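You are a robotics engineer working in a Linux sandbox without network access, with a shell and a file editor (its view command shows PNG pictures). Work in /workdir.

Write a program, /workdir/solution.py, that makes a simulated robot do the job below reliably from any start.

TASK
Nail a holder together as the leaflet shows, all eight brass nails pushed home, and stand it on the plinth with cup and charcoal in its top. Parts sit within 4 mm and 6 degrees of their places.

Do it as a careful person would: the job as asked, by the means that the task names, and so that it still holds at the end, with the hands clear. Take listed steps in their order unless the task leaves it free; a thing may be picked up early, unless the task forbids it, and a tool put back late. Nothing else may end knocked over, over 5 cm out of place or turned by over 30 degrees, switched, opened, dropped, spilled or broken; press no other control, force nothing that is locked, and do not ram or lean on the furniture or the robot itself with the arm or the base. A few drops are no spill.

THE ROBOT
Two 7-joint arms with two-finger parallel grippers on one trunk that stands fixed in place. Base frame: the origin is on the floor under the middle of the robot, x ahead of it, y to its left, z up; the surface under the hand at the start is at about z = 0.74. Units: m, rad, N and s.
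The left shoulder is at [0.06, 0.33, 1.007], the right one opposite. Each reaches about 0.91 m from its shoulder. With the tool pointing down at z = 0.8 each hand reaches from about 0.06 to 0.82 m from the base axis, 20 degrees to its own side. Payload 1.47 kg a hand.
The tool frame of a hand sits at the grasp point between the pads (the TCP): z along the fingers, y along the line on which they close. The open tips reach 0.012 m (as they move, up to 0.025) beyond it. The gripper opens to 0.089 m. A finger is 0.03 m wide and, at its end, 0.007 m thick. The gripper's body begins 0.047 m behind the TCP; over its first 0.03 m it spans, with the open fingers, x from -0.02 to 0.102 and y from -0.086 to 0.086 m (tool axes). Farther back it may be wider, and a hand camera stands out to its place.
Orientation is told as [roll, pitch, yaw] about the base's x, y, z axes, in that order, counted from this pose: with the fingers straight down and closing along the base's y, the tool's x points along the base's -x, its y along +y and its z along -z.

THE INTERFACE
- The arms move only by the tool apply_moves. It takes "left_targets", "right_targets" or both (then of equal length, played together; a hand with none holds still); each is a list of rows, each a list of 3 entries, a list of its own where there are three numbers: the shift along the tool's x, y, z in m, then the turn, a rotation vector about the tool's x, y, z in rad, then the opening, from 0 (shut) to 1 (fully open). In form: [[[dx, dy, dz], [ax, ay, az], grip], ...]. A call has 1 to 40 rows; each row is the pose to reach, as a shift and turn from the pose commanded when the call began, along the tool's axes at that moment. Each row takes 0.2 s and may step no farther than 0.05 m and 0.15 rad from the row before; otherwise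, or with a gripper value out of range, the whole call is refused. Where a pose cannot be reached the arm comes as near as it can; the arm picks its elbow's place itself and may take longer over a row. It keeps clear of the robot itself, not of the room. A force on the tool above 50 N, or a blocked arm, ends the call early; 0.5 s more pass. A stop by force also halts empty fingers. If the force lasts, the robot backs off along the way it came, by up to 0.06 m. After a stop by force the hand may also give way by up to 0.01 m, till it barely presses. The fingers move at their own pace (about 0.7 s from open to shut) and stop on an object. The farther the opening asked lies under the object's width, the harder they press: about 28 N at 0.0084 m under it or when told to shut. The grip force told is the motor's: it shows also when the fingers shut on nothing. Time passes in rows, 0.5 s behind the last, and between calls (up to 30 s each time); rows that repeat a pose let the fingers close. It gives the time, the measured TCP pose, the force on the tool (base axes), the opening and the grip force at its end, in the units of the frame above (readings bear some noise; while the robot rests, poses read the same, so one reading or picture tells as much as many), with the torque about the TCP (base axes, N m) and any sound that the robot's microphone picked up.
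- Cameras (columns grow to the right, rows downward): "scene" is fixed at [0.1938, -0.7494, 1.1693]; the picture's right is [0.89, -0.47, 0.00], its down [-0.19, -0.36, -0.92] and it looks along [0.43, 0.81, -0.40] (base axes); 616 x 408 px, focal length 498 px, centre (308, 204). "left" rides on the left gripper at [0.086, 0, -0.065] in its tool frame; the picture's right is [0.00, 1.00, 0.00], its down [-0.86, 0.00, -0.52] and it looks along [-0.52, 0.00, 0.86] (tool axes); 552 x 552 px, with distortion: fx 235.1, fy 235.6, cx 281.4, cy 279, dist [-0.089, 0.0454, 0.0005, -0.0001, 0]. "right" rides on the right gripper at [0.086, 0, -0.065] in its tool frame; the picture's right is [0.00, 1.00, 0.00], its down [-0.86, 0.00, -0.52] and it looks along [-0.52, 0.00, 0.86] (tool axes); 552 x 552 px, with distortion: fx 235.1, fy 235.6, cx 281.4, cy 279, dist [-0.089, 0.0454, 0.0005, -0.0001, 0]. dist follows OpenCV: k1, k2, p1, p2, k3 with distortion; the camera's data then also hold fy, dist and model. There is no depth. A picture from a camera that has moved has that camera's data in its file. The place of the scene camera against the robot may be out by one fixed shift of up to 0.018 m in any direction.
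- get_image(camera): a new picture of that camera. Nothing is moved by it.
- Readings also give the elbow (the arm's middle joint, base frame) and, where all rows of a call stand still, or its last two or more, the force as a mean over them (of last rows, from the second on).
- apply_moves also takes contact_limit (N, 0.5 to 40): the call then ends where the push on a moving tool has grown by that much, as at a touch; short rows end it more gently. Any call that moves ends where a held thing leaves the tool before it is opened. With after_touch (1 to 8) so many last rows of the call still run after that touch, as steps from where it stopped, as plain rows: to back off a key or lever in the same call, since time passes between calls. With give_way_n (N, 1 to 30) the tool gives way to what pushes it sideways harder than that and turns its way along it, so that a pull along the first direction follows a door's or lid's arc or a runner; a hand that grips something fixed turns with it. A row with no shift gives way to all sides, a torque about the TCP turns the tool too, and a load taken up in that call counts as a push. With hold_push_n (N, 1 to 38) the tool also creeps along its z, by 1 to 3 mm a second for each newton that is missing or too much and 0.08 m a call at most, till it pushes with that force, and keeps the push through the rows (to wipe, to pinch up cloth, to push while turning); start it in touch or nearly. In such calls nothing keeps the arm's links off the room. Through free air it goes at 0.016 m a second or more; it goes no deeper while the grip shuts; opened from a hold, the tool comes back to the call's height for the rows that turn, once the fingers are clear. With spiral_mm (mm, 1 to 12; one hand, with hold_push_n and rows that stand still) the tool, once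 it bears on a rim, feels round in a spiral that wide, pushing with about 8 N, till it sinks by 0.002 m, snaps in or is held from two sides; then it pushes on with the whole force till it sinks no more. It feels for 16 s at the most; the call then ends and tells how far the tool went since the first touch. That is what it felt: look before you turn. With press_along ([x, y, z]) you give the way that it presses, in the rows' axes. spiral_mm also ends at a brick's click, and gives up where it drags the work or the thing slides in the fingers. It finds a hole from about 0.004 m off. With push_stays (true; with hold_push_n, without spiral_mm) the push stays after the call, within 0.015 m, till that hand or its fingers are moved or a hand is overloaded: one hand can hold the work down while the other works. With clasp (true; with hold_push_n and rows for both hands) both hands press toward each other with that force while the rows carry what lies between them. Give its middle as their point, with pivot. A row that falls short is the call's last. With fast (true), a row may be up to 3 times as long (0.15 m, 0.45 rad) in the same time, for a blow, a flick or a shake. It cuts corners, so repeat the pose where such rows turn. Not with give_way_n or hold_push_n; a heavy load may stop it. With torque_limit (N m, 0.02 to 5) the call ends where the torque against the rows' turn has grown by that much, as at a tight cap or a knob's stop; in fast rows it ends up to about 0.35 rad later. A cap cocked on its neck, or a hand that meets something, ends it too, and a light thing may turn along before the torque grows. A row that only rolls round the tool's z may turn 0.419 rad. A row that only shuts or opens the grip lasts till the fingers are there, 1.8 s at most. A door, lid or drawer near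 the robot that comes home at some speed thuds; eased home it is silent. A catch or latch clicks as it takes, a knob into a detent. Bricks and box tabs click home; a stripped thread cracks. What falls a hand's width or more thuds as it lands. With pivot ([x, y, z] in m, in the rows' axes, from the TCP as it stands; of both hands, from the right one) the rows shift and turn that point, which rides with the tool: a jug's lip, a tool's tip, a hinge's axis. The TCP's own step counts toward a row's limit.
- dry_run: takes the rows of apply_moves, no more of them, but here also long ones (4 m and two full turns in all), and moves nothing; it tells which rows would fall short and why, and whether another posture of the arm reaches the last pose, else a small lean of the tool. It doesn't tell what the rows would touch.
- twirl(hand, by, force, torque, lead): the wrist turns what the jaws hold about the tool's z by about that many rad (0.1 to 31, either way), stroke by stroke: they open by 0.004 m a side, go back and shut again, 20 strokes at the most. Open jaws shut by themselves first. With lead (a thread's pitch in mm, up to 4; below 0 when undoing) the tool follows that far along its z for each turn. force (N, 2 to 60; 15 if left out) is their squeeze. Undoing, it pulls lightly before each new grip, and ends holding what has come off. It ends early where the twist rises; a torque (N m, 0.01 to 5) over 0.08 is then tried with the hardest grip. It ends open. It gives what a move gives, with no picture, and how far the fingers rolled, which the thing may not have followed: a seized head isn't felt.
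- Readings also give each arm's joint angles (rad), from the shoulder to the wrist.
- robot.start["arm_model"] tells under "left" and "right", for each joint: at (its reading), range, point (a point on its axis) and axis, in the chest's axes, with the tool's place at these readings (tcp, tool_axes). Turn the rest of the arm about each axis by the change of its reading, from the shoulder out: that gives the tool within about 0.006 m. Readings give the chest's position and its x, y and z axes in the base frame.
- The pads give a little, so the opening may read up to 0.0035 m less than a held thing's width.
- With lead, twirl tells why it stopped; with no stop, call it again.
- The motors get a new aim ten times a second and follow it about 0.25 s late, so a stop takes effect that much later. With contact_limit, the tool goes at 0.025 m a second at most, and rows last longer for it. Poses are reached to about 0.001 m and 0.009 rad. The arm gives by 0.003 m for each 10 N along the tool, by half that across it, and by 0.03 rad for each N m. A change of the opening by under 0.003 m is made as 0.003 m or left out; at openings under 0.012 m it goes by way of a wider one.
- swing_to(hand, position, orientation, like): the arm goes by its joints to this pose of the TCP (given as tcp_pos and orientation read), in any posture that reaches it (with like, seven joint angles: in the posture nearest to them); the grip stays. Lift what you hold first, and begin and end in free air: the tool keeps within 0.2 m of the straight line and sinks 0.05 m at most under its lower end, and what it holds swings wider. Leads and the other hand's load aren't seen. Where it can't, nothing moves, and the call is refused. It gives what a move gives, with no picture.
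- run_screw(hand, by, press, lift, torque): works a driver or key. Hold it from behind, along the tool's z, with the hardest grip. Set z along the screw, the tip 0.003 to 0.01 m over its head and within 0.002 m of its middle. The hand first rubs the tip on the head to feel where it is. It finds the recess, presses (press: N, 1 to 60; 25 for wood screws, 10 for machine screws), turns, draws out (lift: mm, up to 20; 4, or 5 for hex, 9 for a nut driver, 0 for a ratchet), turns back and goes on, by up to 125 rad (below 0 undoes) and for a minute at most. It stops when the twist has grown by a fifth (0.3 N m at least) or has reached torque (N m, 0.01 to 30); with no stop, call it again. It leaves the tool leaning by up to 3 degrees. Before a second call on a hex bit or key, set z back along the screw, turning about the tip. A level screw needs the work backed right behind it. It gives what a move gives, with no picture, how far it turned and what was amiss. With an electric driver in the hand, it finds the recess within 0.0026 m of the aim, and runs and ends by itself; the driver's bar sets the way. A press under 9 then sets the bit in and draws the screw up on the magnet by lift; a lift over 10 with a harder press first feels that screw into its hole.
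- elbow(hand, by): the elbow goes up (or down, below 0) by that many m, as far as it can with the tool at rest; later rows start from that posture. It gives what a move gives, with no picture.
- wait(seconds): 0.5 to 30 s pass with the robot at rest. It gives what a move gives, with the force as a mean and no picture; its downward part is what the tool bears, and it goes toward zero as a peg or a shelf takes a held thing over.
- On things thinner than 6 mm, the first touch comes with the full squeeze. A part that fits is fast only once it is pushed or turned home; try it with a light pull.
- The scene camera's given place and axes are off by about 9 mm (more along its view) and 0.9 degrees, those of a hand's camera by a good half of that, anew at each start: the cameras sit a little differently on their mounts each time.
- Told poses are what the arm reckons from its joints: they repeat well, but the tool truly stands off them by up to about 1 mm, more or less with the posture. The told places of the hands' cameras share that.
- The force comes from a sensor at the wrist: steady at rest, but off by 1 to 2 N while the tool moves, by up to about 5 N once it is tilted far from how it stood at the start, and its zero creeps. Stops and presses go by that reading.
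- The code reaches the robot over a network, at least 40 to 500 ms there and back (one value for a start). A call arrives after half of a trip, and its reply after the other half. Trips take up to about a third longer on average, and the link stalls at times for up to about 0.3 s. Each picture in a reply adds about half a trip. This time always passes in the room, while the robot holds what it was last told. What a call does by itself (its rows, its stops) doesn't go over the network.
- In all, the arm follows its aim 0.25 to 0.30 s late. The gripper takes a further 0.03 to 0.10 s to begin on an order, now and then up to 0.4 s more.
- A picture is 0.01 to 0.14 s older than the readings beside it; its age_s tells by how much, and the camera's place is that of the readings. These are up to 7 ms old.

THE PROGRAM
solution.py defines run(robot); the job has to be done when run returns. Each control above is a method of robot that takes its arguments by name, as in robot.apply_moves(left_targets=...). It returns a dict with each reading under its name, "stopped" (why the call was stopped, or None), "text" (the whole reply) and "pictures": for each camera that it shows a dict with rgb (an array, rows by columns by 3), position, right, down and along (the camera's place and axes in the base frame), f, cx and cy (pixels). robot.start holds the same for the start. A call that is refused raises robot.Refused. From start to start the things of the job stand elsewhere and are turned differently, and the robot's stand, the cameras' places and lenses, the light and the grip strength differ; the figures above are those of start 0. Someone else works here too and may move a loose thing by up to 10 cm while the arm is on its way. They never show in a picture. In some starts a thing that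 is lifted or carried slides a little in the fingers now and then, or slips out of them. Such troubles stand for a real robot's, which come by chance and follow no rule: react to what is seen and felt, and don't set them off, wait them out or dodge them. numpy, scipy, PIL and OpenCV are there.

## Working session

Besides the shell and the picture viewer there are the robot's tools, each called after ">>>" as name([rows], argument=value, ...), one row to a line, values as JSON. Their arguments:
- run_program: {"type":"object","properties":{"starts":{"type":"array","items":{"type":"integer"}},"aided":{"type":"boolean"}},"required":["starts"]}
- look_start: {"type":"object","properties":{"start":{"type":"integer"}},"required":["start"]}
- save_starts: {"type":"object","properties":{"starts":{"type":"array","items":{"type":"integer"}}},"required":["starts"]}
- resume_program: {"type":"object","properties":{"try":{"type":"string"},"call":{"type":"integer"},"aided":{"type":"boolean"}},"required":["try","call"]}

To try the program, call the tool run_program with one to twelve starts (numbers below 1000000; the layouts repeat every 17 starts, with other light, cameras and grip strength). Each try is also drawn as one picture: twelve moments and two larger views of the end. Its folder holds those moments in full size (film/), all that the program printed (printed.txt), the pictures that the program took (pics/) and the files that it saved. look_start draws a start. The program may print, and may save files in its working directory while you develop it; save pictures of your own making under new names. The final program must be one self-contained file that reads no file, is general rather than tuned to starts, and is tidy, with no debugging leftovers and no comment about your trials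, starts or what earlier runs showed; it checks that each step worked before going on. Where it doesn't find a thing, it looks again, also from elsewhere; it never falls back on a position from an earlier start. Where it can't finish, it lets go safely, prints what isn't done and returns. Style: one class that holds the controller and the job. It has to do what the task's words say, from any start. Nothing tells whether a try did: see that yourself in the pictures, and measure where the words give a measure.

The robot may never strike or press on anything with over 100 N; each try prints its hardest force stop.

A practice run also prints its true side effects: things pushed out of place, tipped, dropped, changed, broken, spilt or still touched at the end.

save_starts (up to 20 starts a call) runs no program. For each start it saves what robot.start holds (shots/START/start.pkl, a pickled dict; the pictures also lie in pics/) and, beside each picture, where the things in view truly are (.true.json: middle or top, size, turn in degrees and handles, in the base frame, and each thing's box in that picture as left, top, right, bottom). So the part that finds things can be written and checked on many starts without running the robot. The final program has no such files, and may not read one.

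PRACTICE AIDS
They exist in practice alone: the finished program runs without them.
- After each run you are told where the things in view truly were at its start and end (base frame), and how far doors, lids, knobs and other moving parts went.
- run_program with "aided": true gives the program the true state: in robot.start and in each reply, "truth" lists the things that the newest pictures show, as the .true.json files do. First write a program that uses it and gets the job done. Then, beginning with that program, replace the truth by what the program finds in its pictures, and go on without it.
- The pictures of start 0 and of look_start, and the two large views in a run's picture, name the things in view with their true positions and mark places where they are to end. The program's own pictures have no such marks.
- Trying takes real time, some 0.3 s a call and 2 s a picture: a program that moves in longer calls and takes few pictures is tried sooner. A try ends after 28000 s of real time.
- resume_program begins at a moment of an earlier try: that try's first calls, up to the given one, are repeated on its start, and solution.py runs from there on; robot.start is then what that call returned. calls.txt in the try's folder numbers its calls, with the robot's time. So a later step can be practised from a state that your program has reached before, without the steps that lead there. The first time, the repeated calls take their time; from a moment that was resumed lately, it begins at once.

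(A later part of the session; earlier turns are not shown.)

```bash
cd /workdir && cat src/d_view.py src/e_ways.py
```

```text
# Pictures. A view holds a picture, its lens, the poses of tool and camera, and the solids of the other hand.

def project(view, points, camera=None):
    camera = view.camera if camera is None else camera
    local = (points - camera[:3, 3]) @ camera[:3, :3]
    depth = np.maximum(local[..., 2], 1e-4)
    x, y = np.clip(local[..., 0] / depth, -3, 3), np.clip(local[..., 1] / depth, -3, 3)
    k1, k2, p1, p2, k3 = view.dist
    r = np.minimum(x * x + y * y, view.widest)
    gain = 1 + r * (k1 + r * (k2 + r * k3))
    bent = np.stack([x * gain + 2 * p1 * x * y + p2 * (r + 2 * x * x), y * gain + p1 * (r + 2 * y * y) + 2 * p2 * x * y], -1)
    return bent * view.focal + view.centre


def sample(image, pixels):
    flat = pixels.reshape(len(pixels), -1, 2).astype(np.float32)
    return cv2.remap(image, flat, None, cv2.INTER_LINEAR).reshape(pixels.shape[:-1] + image.shape[2:])


def free_of_hand(view, margin):
    """The pixels that the hand itself doesn't cover."""
    free = np.zeros(view.rgb.shape[:2], np.float32)
    free[4:-4, 4:-4] = 1
    grid = np.stack(np.meshgrid(np.arange(0, free.shape[1], 4), np.arange(0, free.shape[0], 4)), -1) + 1.5
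    eye = view.camera[:3, 3]
    covered = hidden(eye, eye + 0.3 * rays_of(view, grid), solids_at(hand_shape(view.width, margin), view.tool))
    covered = cv2.resize(covered.reshape(grid.shape[:2]).astype(np.float32), free.shape[::-1])
    return free * (covered < 0.3)


def rays_of(view, pixels):
    lens = np.array([[view.focal[0], 0, view.centre[0]], [0, view.focal[1], view.centre[1]], [0, 0, 1]])
    flat = cv2.undistortPointsIter(np.reshape(pixels, (-1, 1, 2)).astype(float), lens, view.dist, None, None, (3, 20, 1e-4))
    return unit(np.c_[flat[:, 0], np.ones(len(flat))] @ view.camera[:3, :3].T)


def in_sight(view, points, solids=()):
    if not len(points):
        return np.zeros(0, bool)
    seen = sample(view.free, project(view, points)) > 0.99
    seen[seen] = ~hidden(view.camera[:3, 3], points[seen], list(solids) + view.partner)
    return seen


def visible_edges(view, samples, pose, solids):
    points = carry(pose, samples.points)
    facing = dot(samples.faces @ pose[:3, :3].T, unit(view.camera[:3, 3] - points)[:, None])
    index = np.flatnonzero(facing.max(1) > 0.12)
    return index[in_sight(view, points[index], solids)]


def edges_shown(views, shape, pose, around):
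    """How many metres of a shape's edges the views show."""
    samples = edge_samples(shape, 5 * MM)
    return 5 * MM * sum(len(visible_edges(view, samples, pose, solids_at(shape, pose) + around)) for view in views)


def find_edges(view, points, along, reach):
    """For points on model edges: the nearby picture edge, the measure across it, and its strength from 0 to 1.

    The unit of length is a pixel or, close by, 0.6 mm.
    """
    pixels = project(view, points)
    scale = np.maximum(0.6 * MM * view.focal[0] / norm(points - view.camera[:3, 3]), 1)[:, None]
    tangent = unit(project(view, points + along * MM) - pixels) * scale
    across = tangent[:, ::-1] * [1, -1]
    steps = np.arange(-reach - 1, reach + 1.1, 0.5)
    line = pixels[:, None] + steps[:, None] * across[:, None]
    profile = sum(sample(view.tone, line + k * tangent[:, None]) for k in (-1.5, -0.5, 0.5, 1.5)) / 4
    slope = norm(profile[:, 2:] - profile[:, :-2])
    before, here, after, steps = slope[:, :-2], slope[:, 1:-1], slope[:, 2:], steps[2:-2]
    merit = np.sqrt(here) * (here >= before) * (here > after) * np.exp(-(steps / reach) ** 2)
    rows, best = np.arange(len(pixels)), merit.argmax(1)
    before, here, after = before[rows, best], here[rows, best], after[rows, best]
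    offset = steps[best] + np.clip(0.25 * (after - before) / np.maximum(2 * here - before - after, 1e-6), -0.25, 0.25)
    strength = np.clip((here - 0.015) / 0.06, 0, 1) * (merit[rows, best] > 0)
    return pixels + offset[:, None] * across, across / scale ** 2, strength


def solve(misfit, weights, spread, tolerance, start):
    """Robust least squares for small changes that are expected within their spread."""
    change = start.copy()
    base = misfit(change)
    slopes = np.stack([(misfit(change + step) - base) / 1e-5 for step in 1e-5 * np.eye(len(change))], 1)
    prior = np.diag(1 / np.square(spread))
    for _ in range(6):
        trust = weights / (1 + ((base + slopes @ (change - start)) / tolerance) ** 2) ** 2
        change = start - np.linalg.solve(slopes.T @ (slopes * trust[:, None]) + prior, slopes.T @ (base * trust) + prior @ start)
    return change


def nudge(change):
    return shift(*change[:3]) @ turn(*change[3:6])


def nudged(pose, change, frame=None):
    """A pose shifted along a frame's axes and turned about them; without one, the base axes at the pose's own origin."""
    frame = shift(*pose[:3, 3]) if frame is None else frame
    return frame @ nudge(change) @ inverse(frame) @ pose


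def told_camera(picture):
    told = np.eye(4)
    told[:3, :3] = Rotation.from_matrix(np.transpose([picture["right"], picture["down"], picture["along"]])).as_matrix()
    return placed(told, picture["position"])


def make_view(picture, mount, correction, width, margin):
    rgb = np.asarray(picture["rgb"], np.float32)
    told = told_camera(picture)
    view = SimpleNamespace(rgb=rgb, tone=cv2.GaussianBlur(np.sqrt(rgb + 8) / 5, (0, 0), 0.6), width=width, partner=[],
                           told=told, camera=told @ correction, tool=told @ inverse(mount),
                           dist=np.array(picture.get("dist", np.zeros(5)), float),
                           focal=np.array([picture["f"], picture.get("fy", picture["f"])]),
                           centre=np.array([picture["cx"], picture["cy"]]) - 0.5)
    view.widest = 1.3 * np.sum((view.centre / view.focal) ** 2)
    view.free = free_of_hand(view, margin)
    return view


def fit_pose(views, shape, pose, spread, around=(), reaches=(5, 3, 2, 1.5), frame=None, calibrate=False):
    """Lays a shape's edges on those in the views.

    The spread says how far the pose may move and turn in the frame. Gives the pose, the share
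    of the edges that agree, and (when calibrating) what is to be added to the cameras' poses.
    """
    samples = edge_samples(shape, 2 * MM)
    spread = np.maximum(np.r_[spread, [5 * MM] * 3 + [0.01] * 3] if calibrate else spread, 1e-7) * 0.3
    change, agreement = np.zeros(len(spread)), 0.0

    def camera(view, c):
        return view.camera @ nudge(c[6:]) if calibrate else view.camera

    def misfit(c):
        points = carry(nudged(pose, c, frame), samples.points)
        return np.concatenate([dot(project(v, points[i], camera(v, c)) - at, across) for v, i, at, across, _ in found])

    for reach in reaches:
        now, found = nudged(pose, change, frame), []
        for view in views:
            trial = SimpleNamespace(**{**vars(view), "camera": camera(view, change)})
            index = visible_edges(trial, samples, now, solids_at(shape, now) + list(around))
            if len(index):
                found.append((view, index) + find_edges(trial, carry(now, samples.points[index]),
                                                        samples.along[index] @ now[:3, :3].T, reach))
        if sum(len(f[1]) for f in found) < 20:
            return pose, 0.0, np.eye(4)
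        strength = np.concatenate([f[4] for f in found])
        change = solve(misfit, strength, spread, 0.6 * reach, change)
        agreement = np.mean(strength * np.exp(-misfit(change) ** 2))
    return nudged(pose, change, frame), agreement, nudge(change[6:]) if calibrate else np.eye(4)


def best_fit(views, shape, pose, spread, around, frame, steps):
    """Of fits that begin a step away from a pose, the best and its agreement. Those far off or out of sight are doubted."""
    fits, expected = [], max(edges_shown(views, shape, pose, around), MM)
    for step in np.vstack([np.zeros(6), steps * spread]):
        fit, agreement, _ = fit_pose(views, shape, nudged(pose, step, frame), spread, around, (12, 8, 5, 3, 2, 1.5), frame)
        doubt = min(8 * apart(fit, pose)[0], 0.05) + max(1 - edges_shown(views, shape, fit, around) / expected, 0) ** 2 / 2
        fits.append((agreement - doubt, fit, agreement))
        merit, best, agreement = max(fits, key=lambda fit: fit[0])
        if merit > 0.9 - 0.5 * len(fits) / len(steps) and sum(close(fit[1], best, MM, DEG) for fit in fits) > 2:
            break
    return best, agreement


def ground_grid(low, high, cell):
    return np.stack(np.meshgrid(np.arange(low[0], high[0], cell), np.arange(low[1], high[1], cell)), -1)


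def at_height(grid, z):
    return np.concatenate([grid, np.full(grid.shape[:-1] + (1,), z)], -1)


def grain_at(views, grid, z):
    """How the pictures' edges run on a level plane: doubled directions, at most 1 long."""
    total, count = np.zeros(grid.shape, np.float32), np.zeros(grid.shape[:2], np.float32)
    for view in views:
        pixels = project(view, at_height(grid, z))
        plan = cv2.GaussianBlur(sample(view.tone, pixels), (0, 0), 0.7)
        gx, gy = cv2.Sobel(plan, -1, 1, 0) / 8, cv2.Sobel(plan, -1, 0, 1) / 8
        xx, yy, xy = dot(gx, gx), dot(gy, gy), dot(gx, gy)
        weight = cv2.erode(sample(view.free, pixels), np.ones((5, 5))) / (1 + (norm(at_height(grid, z) - view.camera[:3, 3]) / 0.4) ** 4)
        total += np.dstack([xx - yy, 2 * xy]) * (weight / (xx + yy + 0.002))[..., None]
        count += weight
    return total / (count[..., None] + 0.05)


def search(views, shape, rest, low, high, yaws, count, cell=2.5 * MM):
    """The likeliest poses of a shape that lies as in rest, anywhere between two corners and at any of the yaws."""
    lying = moved(shape, rest)
    samples = edge_samples(lying, 2 * cell)
    upper = (samples.faces[:, :, 2].max(1) > 0.45) & ~hidden(np.array([0, 0, 50.0]), samples.points, lying.solids)
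    points, along = samples.points[upper], samples.along[upper]
    size = int(norm(points[:, :2]).max() / cell) + 2
    grid = ground_grid(np.asarray(low[:2]) - size * cell, np.asarray(high[:2]) + size * cell, cell)
    levels = np.round(points[:, 2] / (1.6 * cell))
    grain = {level: grain_at(views, grid, points[levels == level, 2].mean()).transpose(2, 0, 1).copy() for level in set(levels)}
    rows, columns = grid.shape[0] - 2 * size, grid.shape[1] - 2 * size
    scores = np.zeros((len(yaws), rows, columns), np.float32)
    for score, yaw in zip(scores, yaws):
        cells = np.round(carry(turn(z=yaw), points)[:, :2] / cell).astype(int) + size
        for (i, j), level, angle in zip(cells, levels, 2 * (np.arctan2(along[:, 1], along[:, 0]) + yaw)):
            window = grain[level][:, j:j + rows, i:i + columns]
            score -= cv2.addWeighted(window[0], np.cos(angle), window[1], np.sin(angle), 0)
    poses = []
    for _ in range(count):
        k, j, i = np.unravel_index(scores.argmax(), scores.shape)
        poses.append((scores[k, j, i] / len(points), shift(*grid[j + size, i + size]) @ turn(z=yaws[k]) @ rest))
        scores[abs(wrap(yaws - yaws[k])) < 0.5, max(j - 6, 0):j + 7, max(i - 6, 0):i + 7] = -np.inf
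    return poses


def jig_in(view, guess, far, yaws):
    """The jig's pose as one view shows it, and how well it agrees."""
    found = [hit for up in np.arange(-18, 19, 6) * MM
             for hit in search([view], JIG, shift(z=guess[2, 3] + up), guess[:3, 3] - far, guess[:3, 3] + far,
                               heading(guess) + yaws, 1, 3 * MM)]
    fits = [fit_pose([view], JIG, pose, [0.02] * 3 + [0.03] * 3, reaches=(7, 5, 4, 3, 2, 1.5))[:2]
            for _, pose in sorted(found, key=lambda hit: -hit[0])[:3]]
    return max(fits, key=lambda fit: fit[1])


def calibrated(views, jig):
    """From one hand's views at several yaws: the jig's pose, their agreement, and how the camera sits off its told pose."""
    fits = [(view,) + jig_in(view, jig, 0.036, np.arange(-2, 3) * DEG) for view in views]
    fits = [(view.told, inverse(view.camera) @ pose) for view, pose, agreement in fits if agreement > 0.8 * max(f[2] for f in fits)]
    corners = JIG.corners[::8]

    def misfit(c):
        return np.ravel([carry(told @ nudge(c[6:]) @ seen, corners) - carry(nudged(jig, c), corners) for told, seen in fits]) / MM

    change = np.zeros(12)
    for tolerance in (20, 2):
        change = solve(misfit, 0.1, np.r_[0.02, 0.02, 1e-6, 1e-6, 1e-6, 0.03, [8 * MM] * 3, [0.01] * 3], tolerance, change)
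    for view in views:
        view.camera = view.told @ nudge(change[6:])
    jig, agreement, more = fit_pose(views, JIG, nudged(jig, change), [0.01, 0.01, 0, 0, 0, 0.02], calibrate=True)
    return jig, agreement, nudge(change[6:]) @ more


# Ways to hold the things. A grip has the tool's pose in the thing's frame, the width held with its play,
# the openings to come and to leave with, and how far above its place the fingers keep the thing.

def grips_at(frame, width, opening, leans=(0,), cost=0.0, strain=3.0, release=None, rise=0, play=None):
    """Grips whose finger tips go as deep as a frame's origin, along its z, and close along its y."""
    grips = []
    for lean, half_turn in itertools.product(np.array(leans) * DEG, (0, np.pi)):
        back = (11 * abs(np.sin(lean)) - 4 * (1 - np.cos(lean))) * MM
        tool = frame @ shift(z=-back) @ turn(y=lean) @ turn(z=half_turn) @ shift(z=-tip_reach(width * MM))
        grips.append(SimpleNamespace(tool=tool, width=width * MM, play=(play or 0.6 + width / 16) * MM, rise=at_mm(z=rise),
                                     opening=min(opening * MM, WIDE_OPEN), release=min((release or opening) * MM, WIDE_OPEN),
                                     cost=cost + strain * abs(lean)))
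    return grips


def both_ways(*angles):
    return [0] + [side * angle for angle in angles for side in (-1, 1)]


def edge_grips(place, depth):
    """On the faces of a side panel, over its upper edge."""
    return [grip for x in (0, -20, -35) for grip in
            grips_at(place @ at_mm(x, 0, half_depth(x) - depth) @ DOWN, THICK, 24, both_ways(10, 20, 30), -x / 25)]


def face_panel_grips():
    return grips_at(at_mm(-24, 0, 1.2 - THICK / 2) @ DOWN, 2 * half_width(-9), 89, both_ways(5, 10), strain=12)


def body_grips(place):
    """Across the holder, from over a keyhole panel."""
    return grips_at(place @ at_mm(-26, 0, half_depth(-26) + THICK - 26) @ DOWN, 2 * half_width(-11), 89, both_ways(10, 20, 30))


def wall_grips():
    """On a wall of the holder, from its wide end."""
    walls = SIDE_PLACES + [side @ FACE_PLACE @ ON_EDGE for side in (np.eye(4), OVER)]
    return [grip for wall in walls for grip in grips_at(wall @ at_mm(40) @ turn(y=-90 * DEG), THICK, 22, both_ways(10, 20, 30))]


def cup_grips():
    return (grips_at(at_mm(z=33) @ DOWN, 71, 86, both_ways(8, 14, 20), 4, release=77, rise=9) +
            grips_at(at_mm(z=27) @ turn(z=90 * DEG) @ DOWN, 84, 89, both_ways(8, 16)))


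def grips_round(spans, beyond):
    """From all sides on each (frame, width), closing along the frame's y, with the tips so many mm beyond its origin."""
    return [grip for (frame, width), angle in itertools.product(spans, np.arange(16) * np.pi / 8)
            for grip in grips_at(frame @ turn(y=angle) @ at_mm(z=beyond), width, width + 13, cost=3 + 30 * abs(frame[0, 3]))]


def panel_grips(half, xs, place=np.eye(4)):
    """All round a panel that lies in the x-z plane of its place: on its faces, and across it at each x."""
    faces = [at_mm(x, 0, side * (half(x) - 10)) for x in (-50, -15, 15, 50) for side in (-1, 1)] + [at_mm(-55), at_mm(55)]
    return (grips_round([(place @ frame, THICK) for frame in faces], 8) +
            grips_round([(place @ at_mm(x) @ ON_EDGE, 2 * half(x + 12)) for x in xs], 2.6))


def tube_grips(depth):
    """All round the trough or the holder: across its width, and across its depth, which is so much more than a side panel's."""
    return grips_round([(at_mm(-26, 0, z), 2 * half_width(-13)) for z in (-18, 18)] +
                       [(at_mm(x, y, THICK - depth / 2) @ ON_EDGE, 2 * half_depth(x + 13) + depth) for x in (-25, 10) for y in (-32, 32)], 10)


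def shank_grips():
    """On the shank of a nail that lies level, with the head standing out."""
    return [grip for roll in np.array(both_ways(5)) * DEG for grip in
            grips_at(turn(z=roll) @ at_mm(3.7 - 11 * abs(roll), 0, 22.5) @ turn(y=90 * DEG), 2, 8, cost=8 * abs(roll))]


def head_grips():
    """On a nail's head from behind."""
    return [grip for lean in both_ways(8, 16, 24) for grip in
            grips_at(turn(z=90 * DEG) @ at_mm(z=4.5 + 11 * abs(np.sin(lean * DEG))), 9, 16, [lean], strain=6)]


def point_grips():
    """On a nail's shank from its point, with the leading corner of the fingers."""
    return [grip for lean in np.array(both_ways(20, 40)) * DEG for grip in
            grips_at(at_mm(z=12) @ DOWN @ turn(y=lean) @ at_mm(9 * np.sign(lean), 0, 3 - 2 * abs(lean)), 2, 14, cost=1)]


def rim_grips():
    """From above on the head of a lying nail, with the leading corner of the fingers, so that the shank stands out."""
    spots = [(lean, 11.5, lean / 20) for lean in (0, 6, 12, 20)] + [(0, 13.5, 2), (-2.5, 13, 3)]
    grips = []
    for skew, (lean, aside, cost) in itertools.product(np.array(both_ways(10, 20, 30)) * DEG, spots):
        slant = abs(np.sin(skew))
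        frame = turn(z=-90 * DEG) @ turn(x=skew) @ turn(y=(90 + lean) * DEG) @ at_mm(min(aside, 13.5 - 7 * slant), 0, 3.2)
        grips += grips_at(frame, 9.5, 15.5, cost=2 + cost + 5 * slant, play=2.5)
    return grips


def kind_of(shape, rest=np.eye(4), period=360, flips=False, grips=(), more=(), first=(), between=()):
    """A kind of thing: how it rests, after how many degrees it looks the same, and whether it does so when turned over.

    It has its usual grips and more for when these won't do. Others only serve to pick it up or to pass it on.
    """
    twins = [turn(z=yaw * DEG) @ side for yaw in range(0, 180, period) for side in (np.eye(4), OVER)[:1 + flips]]
    return SimpleNamespace(shape=shape, rest=rest, yaws=np.arange(0, period, 4) * DEG, twins=twins, grips=grips,
                           last=[*grips, *more], between=between, all_grips=[*grips, *more, *between, *first])


KINDS = {
    "leaflet": kind_of(LEAFLET),
    "nail block": kind_of(NAIL_BLOCK, period=180),
    "plinth": kind_of(PLINTH, period=180),
    "cup": kind_of(CUP, period=180, grips=cup_grips(), more=grips_round([(at_mm(z=26), 70), (at_mm(z=14) @ turn(z=90 * DEG), 53)], 7)),
    "charcoal": kind_of(CHARCOAL, CHARCOAL_REST, 20, True, grips_at(DOWN, 33, 44, both_ways(8, 14, 19), release=36, rise=13),
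                        grips_round([(np.eye(4), 33), (at_mm(10) @ ON_EDGE, 16)], 3)),
    "side panel": kind_of(SIDE_PANEL, SIDE_REST, 360, True, edge_grips(np.eye(4), 19), panel_grips(half_depth, (-45, 0, 45))),
    "keyhole panel": kind_of(FACE_PANEL, FACE_REST, 360, True, face_panel_grips(), panel_grips(half_width, (-55, -18), ON_EDGE)),
    "nail": kind_of(NAIL, period=90, grips=head_grips() + shank_grips(), first=rim_grips(), between=point_grips()),
    "fallen nail": kind_of(NAIL, period=15, grips=head_grips(), first=rim_grips(), between=point_grips()),
    "trough": kind_of(TROUGH, grips=body_grips(np.eye(4)) + [g for place in SIDE_PLACES for g in edge_grips(place @ OVER, 25)],
                      more=tube_grips(THICK)),
    "holder": kind_of(HOLDER, grips=body_grips(np.eye(4)) + body_grips(OVER) + wall_grips(), more=tube_grips(2 * THICK)),
}

# How far a fit may move a pose along and about the base axes, or for a held thing the tool's axes.
LYING = [0.01, 0.01, 0.001, 0.002, 0.002, 0.1]
LOOSE = [0.01, 0.01, 0.01, 0.1, 0.1, 0.1]
PINCHED = [0.01, 0.001, 0.01, 0.005, 0.15, 0.02]
SPANNED = [0.01, 0.002, 0.01, 0.005, 0.15, 0.1]
SUNK = [0.0003, 0.002, 0.01, 0.005, 0.15, 0.1]
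TURNED = [0.01, 0.003, 0.01, 0.02, 0.8, 0.05]
SLIGHT = [0.003, 0.003, 0.003, 0.003, 0.003, 0.006]
SEATED = [0.002, 0.002, 0.002, 0.02, 0.02, 0.02]

# The first looks over the table: hand, place from the jig's middle, distance and yaw.
SURVEY = [(RIGHT, -0.1, -0.33, 0.25, 0), (RIGHT, 0.11, -0.36, 0.25, 180), (RIGHT, 0, -0.3, 0.25, 90),
          (LEFT, -0.1, 0.02, 0.26, 0), (LEFT, 0, 0, 0.25, 90), (LEFT, -0.04, 0.04, 0.25, 180), (LEFT, 0, 0.05, 0.25, 270),
          (LEFT, -0.04, 0.3, 0.27, 270), (LEFT, -0.04, 0.33, 0.29, 180),
          (RIGHT, -0.04, -0.15, 0.25, 90), (RIGHT, -0.11, -0.08, 0.25, 180), (RIGHT, -0.11, -0.12, 0.25, 290)]
```

```bash
cd /workdir && cat src/f_job.py
```

```text
TRIES = 12
AIR = 25 * MM
STEEP = np.cos(42 * DEG)


class Trouble(Exception):
    """A step didn't work."""


class NoWay(Trouble):
    """A move wasn't begun, as no way was found for it."""


def thing(name, shape, pose):
    return SimpleNamespace(name=name, shape=shape, pose=pose, size=norm(shape.corners).max(), lost=False, grip=None,
                           kind=KINDS.get(name.rstrip(" 0123456789")))


def hand_at(pose, width):
    return thing("hand", whole_hand(int(round(width / MM))), pose)


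def solids_of(items):
    return [planes for item in items for planes in solids_at(item.shape, item.pose)]


def gaps(points, items):
    """How far points are from the things, up to 0.15 m."""
    out = np.full(points.shape[:-1], 0.15)
    for item in items:
        near = norm(points - item.pose[:3, 3]) < item.size + 0.15
        if near.any():
            out[near] = np.minimum(out[near], gap_to(carry(inverse(item.pose), points[near]), item.shape.solids))
    return out


def clearance(poses, width, items, load=None):
    """The room to spare between the things and a hand with its load, at each of the poses."""
    points, room = hand_probes(int(round(width / MM)))
    if load:
        outline = np.vstack([load.shape.corners, edge_samples(load.shape, 15 * MM).points])
        points, room = np.vstack([points, carry(load.pose, outline)]), np.r_[room, np.zeros(len(outline))]
    return (gaps(np.array([carry(pose, points) for pose in poses]), items) - room).min(1)


def ways_out(poses):
    """Where a hand withdraws to from each of the poses: up if it points down, else back."""
    return np.where(poses[..., 2:3, 2:3] < -STEEP, shift(z=0.07) @ poses, poses @ shift(z=-0.07))


def access(poses, width, items):
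    """The room to spare for a hand on its way to and from each of the poses."""
    return np.min([clearance(stage, width, items) for stage in np.linspace(poses, ways_out(poses), 3)], 0)


def sure(grip):
    """Whether it is known how a thing will sit in a grip."""
    return grip.play < 8 * MM


def can_pass(first, second):
    """Whether the first grip leaves room for another hand to have the second."""
    return sure(first) and clearance([second.tool], second.opening, [hand_at(first.tool, first.opening)])[0] > MM


def squeeze(room):
    """The cost of having little room."""
    return np.interp(room / MM, (-100, 0, 1.5, 5), (1000, 7, 2, 0))


def sits(item, pose, slack=4 * MM):
    """Whether no corner of a thing stands out by more than the slack from the room that it would take at a pose."""
    return gap_to(carry(inverse(pose) @ item.pose, item.shape.corners), item.shape.solids).max() < slack


class Job:
    """The controller of the two arms, and the job that they do."""

    def __init__(self, robot):
        self.robot = robot
        self.readings = dict(robot.start)
        chest = shift(*self.readings["chest position"])
        chest[:3, :3] = Rotation.from_matrix(np.transpose(self.readings["chest axes"])).as_matrix()
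        self.arm = {hand: arm_from(self.readings["arm_model"][hand], chest) for hand in OTHER}
        self.aim = {hand: self.measured(hand) for hand in OTHER}
        self.opening = {hand: WIDE_OPEN for hand in OTHER}
        self.mounts = {hand: [] for hand in OTHER}
        self.correction = {hand: None for hand in OTHER}
        self.load = {hand: None for hand in OTHER}
        self.things = {}
        self.nails_seen, self.nails_left = 0, 2 * len(HOLES)
        self.standing, self.snapped, self.taken_from = None, False, np.eye(4)
        self.chance, self.variety = np.random.default_rng(0), 0
        self.note("table", box((-2000, 2000), (-2000, 2000), (-500, 0)), shift(z=TABLE_TOP))

    # Readings

    def measured(self, hand):
        pose = np.eye(4)
        pose[:3, :3] = Rotation.from_euler("xyz", self.readings[hand + "_orientation"]).as_matrix()
        return placed(pose @ DOWN, self.readings[hand + "_tcp_pos"])

    def joints(self, hand):
        return np.array(self.readings[hand + "_joint angles"])

    def width(self, hand):
        return self.readings[hand + "_width"]

    def force(self, hand):
        return np.array(self.readings[hand + "_force"])

    # What is where

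    def note(self, name, shape, pose):
        self.things[name] = thing(name, shape, pose)
        return self.things[name]

    def others(self, *names):
        return [item for name, item in self.things.items() if name not in names and not item.lost]

    def loose_nails(self):
        return [item for item in self.others() if item.shape is NAIL]

    def bulk(self, hand, pose=None):
        """A hand, its load and its arm as things, where they are or at another pose."""
        posture = self.joints(hand) if pose is None else self.plan(hand, [pose])[1]
        pose, load = self.aim[hand] if pose is None else pose, self.load[hand]
        items = [hand_at(pose, self.width(hand))] + ([thing(load.name, load.shape, pose @ load.pose)] if load else [])
        if posture is not None:
            _, (elbow,), (wrist,) = forward(self.arm[hand], posture)
            items += [thing("arm", LIMB, placed(turn_between([0, 0, 1], unit(elbow - end)), end)) for end in (wrist, self.arm[hand].point[0])]
        return items

    def room(self, hand, poses, width=None):
        """The room round a hand and its load at each pose. The other arm counts as thicker than it is."""
        width, load = width or self.width(hand), self.load[hand]
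        return np.minimum(clearance(poses, width, self.others(), load), clearance(poses, width, self.bulk(OTHER[hand]), load) - 15 * MM)

    # Planning

    def cheapest(self, options, judge=lambda option: 0):
        """Of (cost, option) pairs, the best option once the judge's cost is added. After trouble, chance has a say."""
        best, least = None, np.inf
        costs = np.array([cost for cost, _ in options]) + self.chance.uniform(0, self.variety ** 0.75, len(options))
        for i in np.argsort(costs):
            if costs[i] + 0.15 >= least:
                break
            cost = costs[i] + judge(options[i][1])
            if cost < least:
                best, least = options[i][1], cost
        return best

    def awkwardness(self, hand, postures):
        """A cost of postures: near joint limits, stretched, twisted, with a low elbow or with the arm near something."""
        arm = self.arm[hand]
        tool, elbow, wrist = forward(arm, postures)
        spare = np.minimum(postures - arm.range[:, 0], arm.range[:, 1] - postures)
        stretch = norm(wrist - arm.point[0])
        room = gaps(np.stack([elbow * part + wrist * (1 - part) for part in (0, 0.4, 1)], 1), self.others()).min(1)
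        cost = (12 * (np.maximum(0.5 - spare, 0) ** 2).sum(1) + 0.3 * postures[:, 2] ** 2 + 0.25 * postures[:, 4] ** 2
                + 40 * np.maximum(stretch - longest(arm) + 0.03, 0) + 60 * np.maximum(0.37 - stretch, 0) ** 2
                + 1.5 * np.maximum(-postures[:, 5], 0) + 10 * np.maximum(arm.point[0, 2] + 0.08 - elbow[:, 2], 0))
        across = norm((np.stack([wrist, each(tool, (0, 0, -0.22))]) - self.arm[OTHER[hand]].point[0])[..., :2]).min(0)
        possible = (spare.min(1) > 0.1) & (stretch < longest(arm) - 4 * MM) & (stretch > 0.19) & (room > 0.065) & (across > 0.25)
        return np.where(possible, cost, np.inf)

    def plan(self, hand, poses, near=None, haste=0.03):
        """The cost of going through poses that lie close together, and the posture to begin with."""
        later, later_cost = None, None
        for pose in poses[::-1]:
            postures = postures_for(self.arm[hand], pose, 360)
            cost = self.awkwardness(hand, postures) if len(postures) else np.zeros(0)
            postures, cost = postures[cost < np.inf], cost[cost < np.inf] / len(poses)
            if not len(postures):
                return np.inf, None
            if later is not None:
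                jump = cdist(postures, later, "sqeuclidean")
                cost = cost + np.where(jump < 2.5, 0.5 * jump + later_cost, np.inf).min(1)
            later, later_cost = postures, cost
        later_cost = later_cost + haste * ((later - (self.joints(hand) if near is None else near)) ** 2).sum(1)
        return later_cost.min(), later[later_cost.argmin()]

    def swing_is_clear(self, hand, needed, start, end):
        parts = np.linspace(0, 1, 7 + int(8 * abs(end - start).max()))
        poses, elbows, wrists = forward(self.arm[hand], start + parts[:, None] * (end - start))
        path, forearm = poses[:, :3, 3], np.linspace(wrists, elbows, 4)
        return (cdist(path, np.linspace(path[0], path[-1])).min(1).max() < 0.19 and path[:, 2].min() > path[[0, -1], 2].min() - 0.045
                and gaps(forearm, self.others() + self.bulk(OTHER[hand])).min() > 0.06 and self.room(hand, poses).min() > needed)

    def stop_between(self, hand, start, goal, scatter):
        """A posture, chosen by chance, that has the hand over the straight way from one posture to another."""
        arm, part = self.arm[hand], self.chance.uniform(-0.25, 1.25, 1).clip(0, 1)
        posture = start + part * (goal - start) + self.chance.normal(0, scatter, 7)
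        first, last, pose = forward(arm, [start, goal, posture])[0]
        place = (first + part * (last - first))[:3, 3]
        offset = np.r_[unit(arm.point[0, :2] - place[:2]) * self.chance.normal(0.1, 0.2), self.chance.uniform(0, 0.6)] * (0.15 + scatter)
        found = self.plan(hand, [placed(pose, place + offset)], posture, 2)[1]
        return posture if found is None else found

    def hazard(self, hand, places):
        """What a way through places costs by the metre: with a load, more when it is high or not over the table."""
        beyond = self.things["jig"].pose[0, 3] + TABLE[0, 0] + 0.08 - places[..., 0] if self.load[hand] else 0 * places[..., 0]
        return 1 + 30 * beyond.clip(0) + 8 * bool(self.load[hand]) * (places[..., 2] - TABLE_TOP).clip(0)

    def route(self, hand, goal):
        """The postures by way of which an arm best gets to the goal, clear of everything."""
        arm, stops = self.arm[hand], np.array([self.joints(hand), goal])
        ends = forward(arm, stops)[0]
        needed, hindmost = np.clip(self.room(hand, ends).min(), 8 * MM, AIR) - 6 * MM, min(ends[:, 0, 3].min() - 0.02, 0.25)
        clear = functools.lru_cache(None)(lambda i, j: self.swing_is_clear(hand, needed, stops[i], stops[j]))
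        if clear(0, 1) and (not self.load[hand] or norm(stops[1] - stops[0]) < 1.5):
            return []
        for scatter in (0.05, 0.25, 0.35, 0.45):
            more = np.array([self.stop_between(hand, *stops[:2], scatter) for _ in range(50)])
            poses = forward(arm, more)[0]
            stops = np.vstack([stops, more[(self.awkwardness(hand, more) < 12) & (self.room(hand, poses) > AIR) & (poses[:, 0, 3] > hindmost)]])
            swings = np.linspace(stops[:, None], stops[None], 5)
            places = forward(arm, swings.reshape(-1, 7))[0][:, :3, 3].reshape(swings.shape[:3] + (3,))
            costs = 0.1 + ((norm(np.diff(places, axis=0)) + 0.02 * norm(swings[1] - swings[0])) * self.hazard(hand, (places[1:] + places[:-1]) / 2)).sum(0)
            for _ in range(200):
                path, before = [1], dijkstra(costs, indices=0, return_predecessors=True)[1]
                while path[0]:
                    path.insert(0, before[path[0]])
                blocked = [leg for leg in zip(path, path[1:]) if not clear(*leg)]
                if not blocked:
                    return stops[path[1:-1]]
                costs[tuple(np.transpose(blocked))] += 1000
        raise NoWay(f"the {hand} arm finds no free way")

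    def clear_of(self, hand, pose, wanted=AIR, least=0.0, opening=None):
        """The nearest pose with the room wanted that a straight way joins to a pose. The fingers may have another opening on that way."""
        if not least and self.room(hand, [pose])[0] > wanted:
            return pose
        up, back, home = np.array([0, 0, 1]), -pose[:3, 2], unit(self.arm[hand].point[0] - pose[:3, 3])
        distances, options = np.arange(0, 0.2, 0.005), []
        direct = (up, back) if self.load[hand] or back[2] > STEEP else (back,)
        for direction in direct if least else (up, back, up + back, up + home, back + home, home, up + (0, SIDE[hand], 0)):
            poses = [shift(*unit(direction) * far) @ pose for far in distances]
            room = self.room(hand, poses)
            passage = self.room(hand, poses, opening) if opening else room
            passage = np.minimum(passage, 4 * passage)
            loss = np.maximum.accumulate(np.minimum(np.maximum.accumulate(passage), 10 * MM) - passage).clip(0)
            cost = 20 * distances + (loss + (wanted + 3 * MM - room).clip(0) / 3 + (least - distances).clip(0)) / MM + 200 * (room < 9 * MM)
            options.append((cost.min() + 0.7 * bool(options), poses[cost.argmin()]))
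        return self.cheapest(options, lambda option: 9 * (self.plan(hand, [option, pose])[0] == np.inf))

    # Moving

    def swing(self, hand, pose, posture, splits=3):
        """Goes to a pose by the joints. A way that the robot refuses is gone in parts, the shortest ones by feel."""
        angles = Rotation.from_matrix((pose @ DOWN)[:3, :3]).as_euler("xyz")
        try:
            self.readings.update(self.robot.swing_to(hand=hand, position=pose[:3, 3].tolist(),
                                                     orientation=angles.tolist(), like=posture.tolist()))
        except self.robot.Refused:
            self.log("refused", splits, pose @ DOWN, posture)  #dev
            middle = (self.joints(hand) + posture) / 2
            if splits:
                self.swing(hand, forward(self.arm[hand], middle)[0][0], middle, splits - 1)
                self.swing(hand, pose, posture, splits - 1)
            else:
                self.move(hand, pose, contact_limit=8)
        self.aim[hand] = pose
        self.trace("swing", hand)  #dev
        if abs(self.joints(hand) - posture).max() > 0.1: self.log("  . unlike", (self.joints(hand) - posture).round(2))  #dev
        if self.readings["stopped"] or not close(self.measured(hand), pose, 5 * MM, 0.05):
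            self.readings.update(self.robot.wait(seconds=1))
            self.aim[hand] = self.measured(hand)
            self.trace("wait", hand)  #dev
            self.check_holds()
            raise Trouble(f"the {hand} arm was stopped on its way")
        self.check_holds()

    def withdraw(self, hand, wanted=AIR):
        pose = self.clear_of(hand, self.aim[hand], wanted)
        if pose is not self.aim[hand]:
            self.move(hand, pose, **{"contact_limit": 15} if self.room(hand, [self.aim[hand]])[0] < 5 * MM else {})

    def travel(self, hand, pose, *onward):
        """Takes a hand through free air to a pose, in a posture that also suits the poses onward."""
        if close(self.aim[hand], pose, 0.04, 0.5):
            room = self.room(hand, np.linspace(self.aim[hand], pose, 9))
            if room.min() > room[[0, -1]].min() - MM:
                self.move(hand, pose)
                return
        self.withdraw(hand)
        gate = self.clear_of(hand, pose)
        cost, posture = self.plan(hand, [gate, pose, *onward])
        if cost == np.inf or clearance([pose], self.width(hand), self.bulk(OTHER[hand]), self.load[hand])[0] < 0:
            raise NoWay(f"a pose is out of the {hand} arm's reach")
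        stops = self.route(hand, posture)
        while len(stops):
            self.swing(hand, forward(self.arm[hand], stops)[0][0], stops[0])
            stops = stops[1:] if abs(self.joints(hand) - stops[0]).max() < 0.2 else self.route(hand, posture)
        self.swing(hand, gate, posture)
        if gate is not pose:
            self.move(hand, pose)

    def move(self, hand, pose, creep=0.0, step=1.2 * MM, **options):
        """Moves a hand straight to a pose, the last stretch in short steps. Tells whether nothing stopped it."""
        start = self.aim[hand]
        change = inverse(start) @ pose
        way, angle = change[:3, 3], rotvec(change)
        slow = min(1.0, creep / max(norm(way), 1e-6))
        brisk = int(np.ceil((1 - slow) * max(norm(angle) / 0.1, norm(way) / 0.02, 0.5)))
        parts = np.r_[np.linspace(0, 1 - slow, brisk + 1)[1:],
                      np.linspace(1 - slow, 1, min(int(np.ceil(slow * max(norm(way) / step, norm(angle) / 0.03, 0.5))), 40 - brisk) + 1)[1:]]
        rows = [[(way * part).tolist(), (angle * part).tolist(), self.opening[hand] / WIDE_OPEN] for part in parts]
        self.readings.update(self.robot.apply_moves(**{hand + "_targets": rows}, **options))
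        self.aim[hand] = pose
        self.snapped |= "snap" in self.readings["text"]
        self.trace("move", hand)  #dev
        arrived = not self.readings["stopped"] and close(self.measured(hand), pose, (15 + 1.5 * norm(self.force(hand))) * MM, 0.1)
        if not arrived:
            got = np.clip((inverse(start) @ self.measured(hand))[:3, 3] @ way / max(way @ way, 1e-12), 0, 1)
            on_line = start @ nudge(got * np.r_[way, angle])
            self.aim[hand] = on_line if close(on_line, self.measured(hand), 3 * MM, 0.03) else self.measured(hand)
        self.check_holds()
        return arrived

    def press(self, hand, goal, most):
        """Pushes straight toward a pose till it is reached or the force is at its most, which is less after a snap, and eases off.

        The arm sags sideways under the load, which is made up for step by step. Gives the distance that was left.
        """
        idle, way = self.force(hand), unit((goal - self.aim[hand])[:3, 3])
        self.move(hand, goal, 1, 0.8 * MM, contact_limit=3)
        for _ in range(30):
            missing = (goal - self.measured(hand))[:3, 3]
            self.log("   press", missing @ way / MM, (missing - missing @ way * way) / MM, (idle - self.force(hand)) @ way, ((idle - self.force(hand)) - (idle - self.force(hand)) @ way * way)[:2])  #dev
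            if missing @ way < 0.5 * MM or (idle - self.force(hand)) @ way > (min(most, 23) if self.snapped else most):
                break
            self.move(hand, shift(*missing + (3 * MM - missing @ way) * way) @ self.aim[hand], 1)
        self.move(hand, shift(*-(missing @ way) * way) @ goal, 1, 4 * MM)
        return missing @ way

    def set_fingers(self, hand, width):
        width = float(np.clip(width, 0, WIDE_OPEN))
        if width != self.opening[hand]:
            self.opening[hand] = width
            self.move(hand, self.aim[hand])
        return self.width(hand)

    def check_holds(self):
        for hand, load in self.load.items():
            if load and self.width(hand) < self.opening[hand] + MM:
                self.load[hand] = None
                if not self.load[OTHER[hand]]:
                    self.note(load.name, load.shape, self.aim[hand] @ load.pose).lost = True
                raise Trouble(f"the {load.name} slipped out of the {hand} hand")

    # Seeing

    def picture(self, hand):
        picture = self.robot.get_image(camera=hand)["pictures"][hand]
        self.mounts[hand].append(inverse(self.measured(hand)) @ told_camera(picture))
        mount = np.mean(self.mounts[hand], 0)
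        mount[:3, :3] = Rotation.from_matrix(mount[:3, :3]).as_matrix()
        known = self.correction[hand] is not None
        view = make_view(picture, mount, self.correction[hand] if known else np.eye(4), self.width(hand), (2.5 if known else 8) * MM)
        view.partner = solids_of([hand_at(self.measured(OTHER[hand]), self.width(OTHER[hand]))])
        self.keep(hand, picture, view)  #dev
        return view

    def look(self, hand, point, distance, yaw, along=(0, 0, -1)):
        """Takes a picture of a point, looking about along a direction, with the hand turned as near to the yaw as it can be."""
        def fault(pose):
            ray = point - carry(pose, EYE)
            return 15 * abs(norm(ray) - distance) + norm((unit(ray) - along) * (1.4, 1.4, 5)) ** 2 + 12 * (1 - unit(ray) @ pose[:3, :3] @ SIGHT)

        def judge(pose):
            if self.room(hand, [pose])[0] < 12 * MM:
                return np.inf
            return self.plan(hand, [pose])[0] + 3 * hidden(carry(pose, EYE), point + AROUND, screens).mean()

        screens = [planes for planes in solids_of(self.others() + self.bulk(OTHER[hand])[:1]) if gap_to(point[None], [planes])[0] > 6 * MM]
        (x, y), options = unit(point[:2] - self.arm[hand].point[0, :2]), []
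        for angle, lean, farther in itertools.product(np.arange(-180, 180, 30) * DEG, np.arange(0, 61, 12) * DEG, (0, 0.025, 0.05, 0.09, 0.16)):
            pose = turn(y * lean, -x * lean) @ turn(z=yaw + angle) @ DOWN
            pose = placed(pose, point - pose[:3, :3] @ (SIGHT * (distance + farther) + EYE))
            options.append((0.5 * lean + abs(angle) + fault(pose), pose))
        pose = self.cheapest(options, judge)
        if pose is None:
            raise NoWay(f"the {hand} hand can't look there")
        self.travel(hand, pose)
        return self.picture(hand)

    def make_way(self, hand, work):
        """Takes a hand to its own side of where its partner is going to work, unless it is there."""
        def nuisance(pose, bulk):
            room = min(clearance([pose], self.width(hand), avoid, self.load[hand])[0], clearance(partner_poses, WIDE_OPEN, bulk).min())
            return max(0.08 - room, 0) + max(0.05 - SIDE[hand] * (pose[1, 3] - work[1, 3]), 0)

        def judge(pose):
            if self.room(hand, [pose])[0] < AIR:
                return np.inf
            return self.plan(hand, [pose], haste=0.2)[0] + 500 * nuisance(pose, self.bulk(hand, pose))

        partner_poses = work, shift(z=0.08) @ work
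        avoid = [item for pose in partner_poses for item in self.bulk(OTHER[hand], pose)]
        if nuisance(self.aim[hand], self.bulk(hand)):
            places = (0.42, 0.17, 0.22), (0.42, 0.3, 0.22), (0.4, 0.45, 0.25), (0.33, 0.58, 0.27), (0.25, 0.72, 0.36)
            pose = self.cheapest([(4 * y, shift(x, SIDE[hand] * y, TABLE_TOP + z) @ turn(z=yaw * DEG) @ DOWN)
                                  for yaw in range(0, 360, 45) for x, y, z in places], judge)
            if pose is not None:
                self.travel(hand, pose)
```

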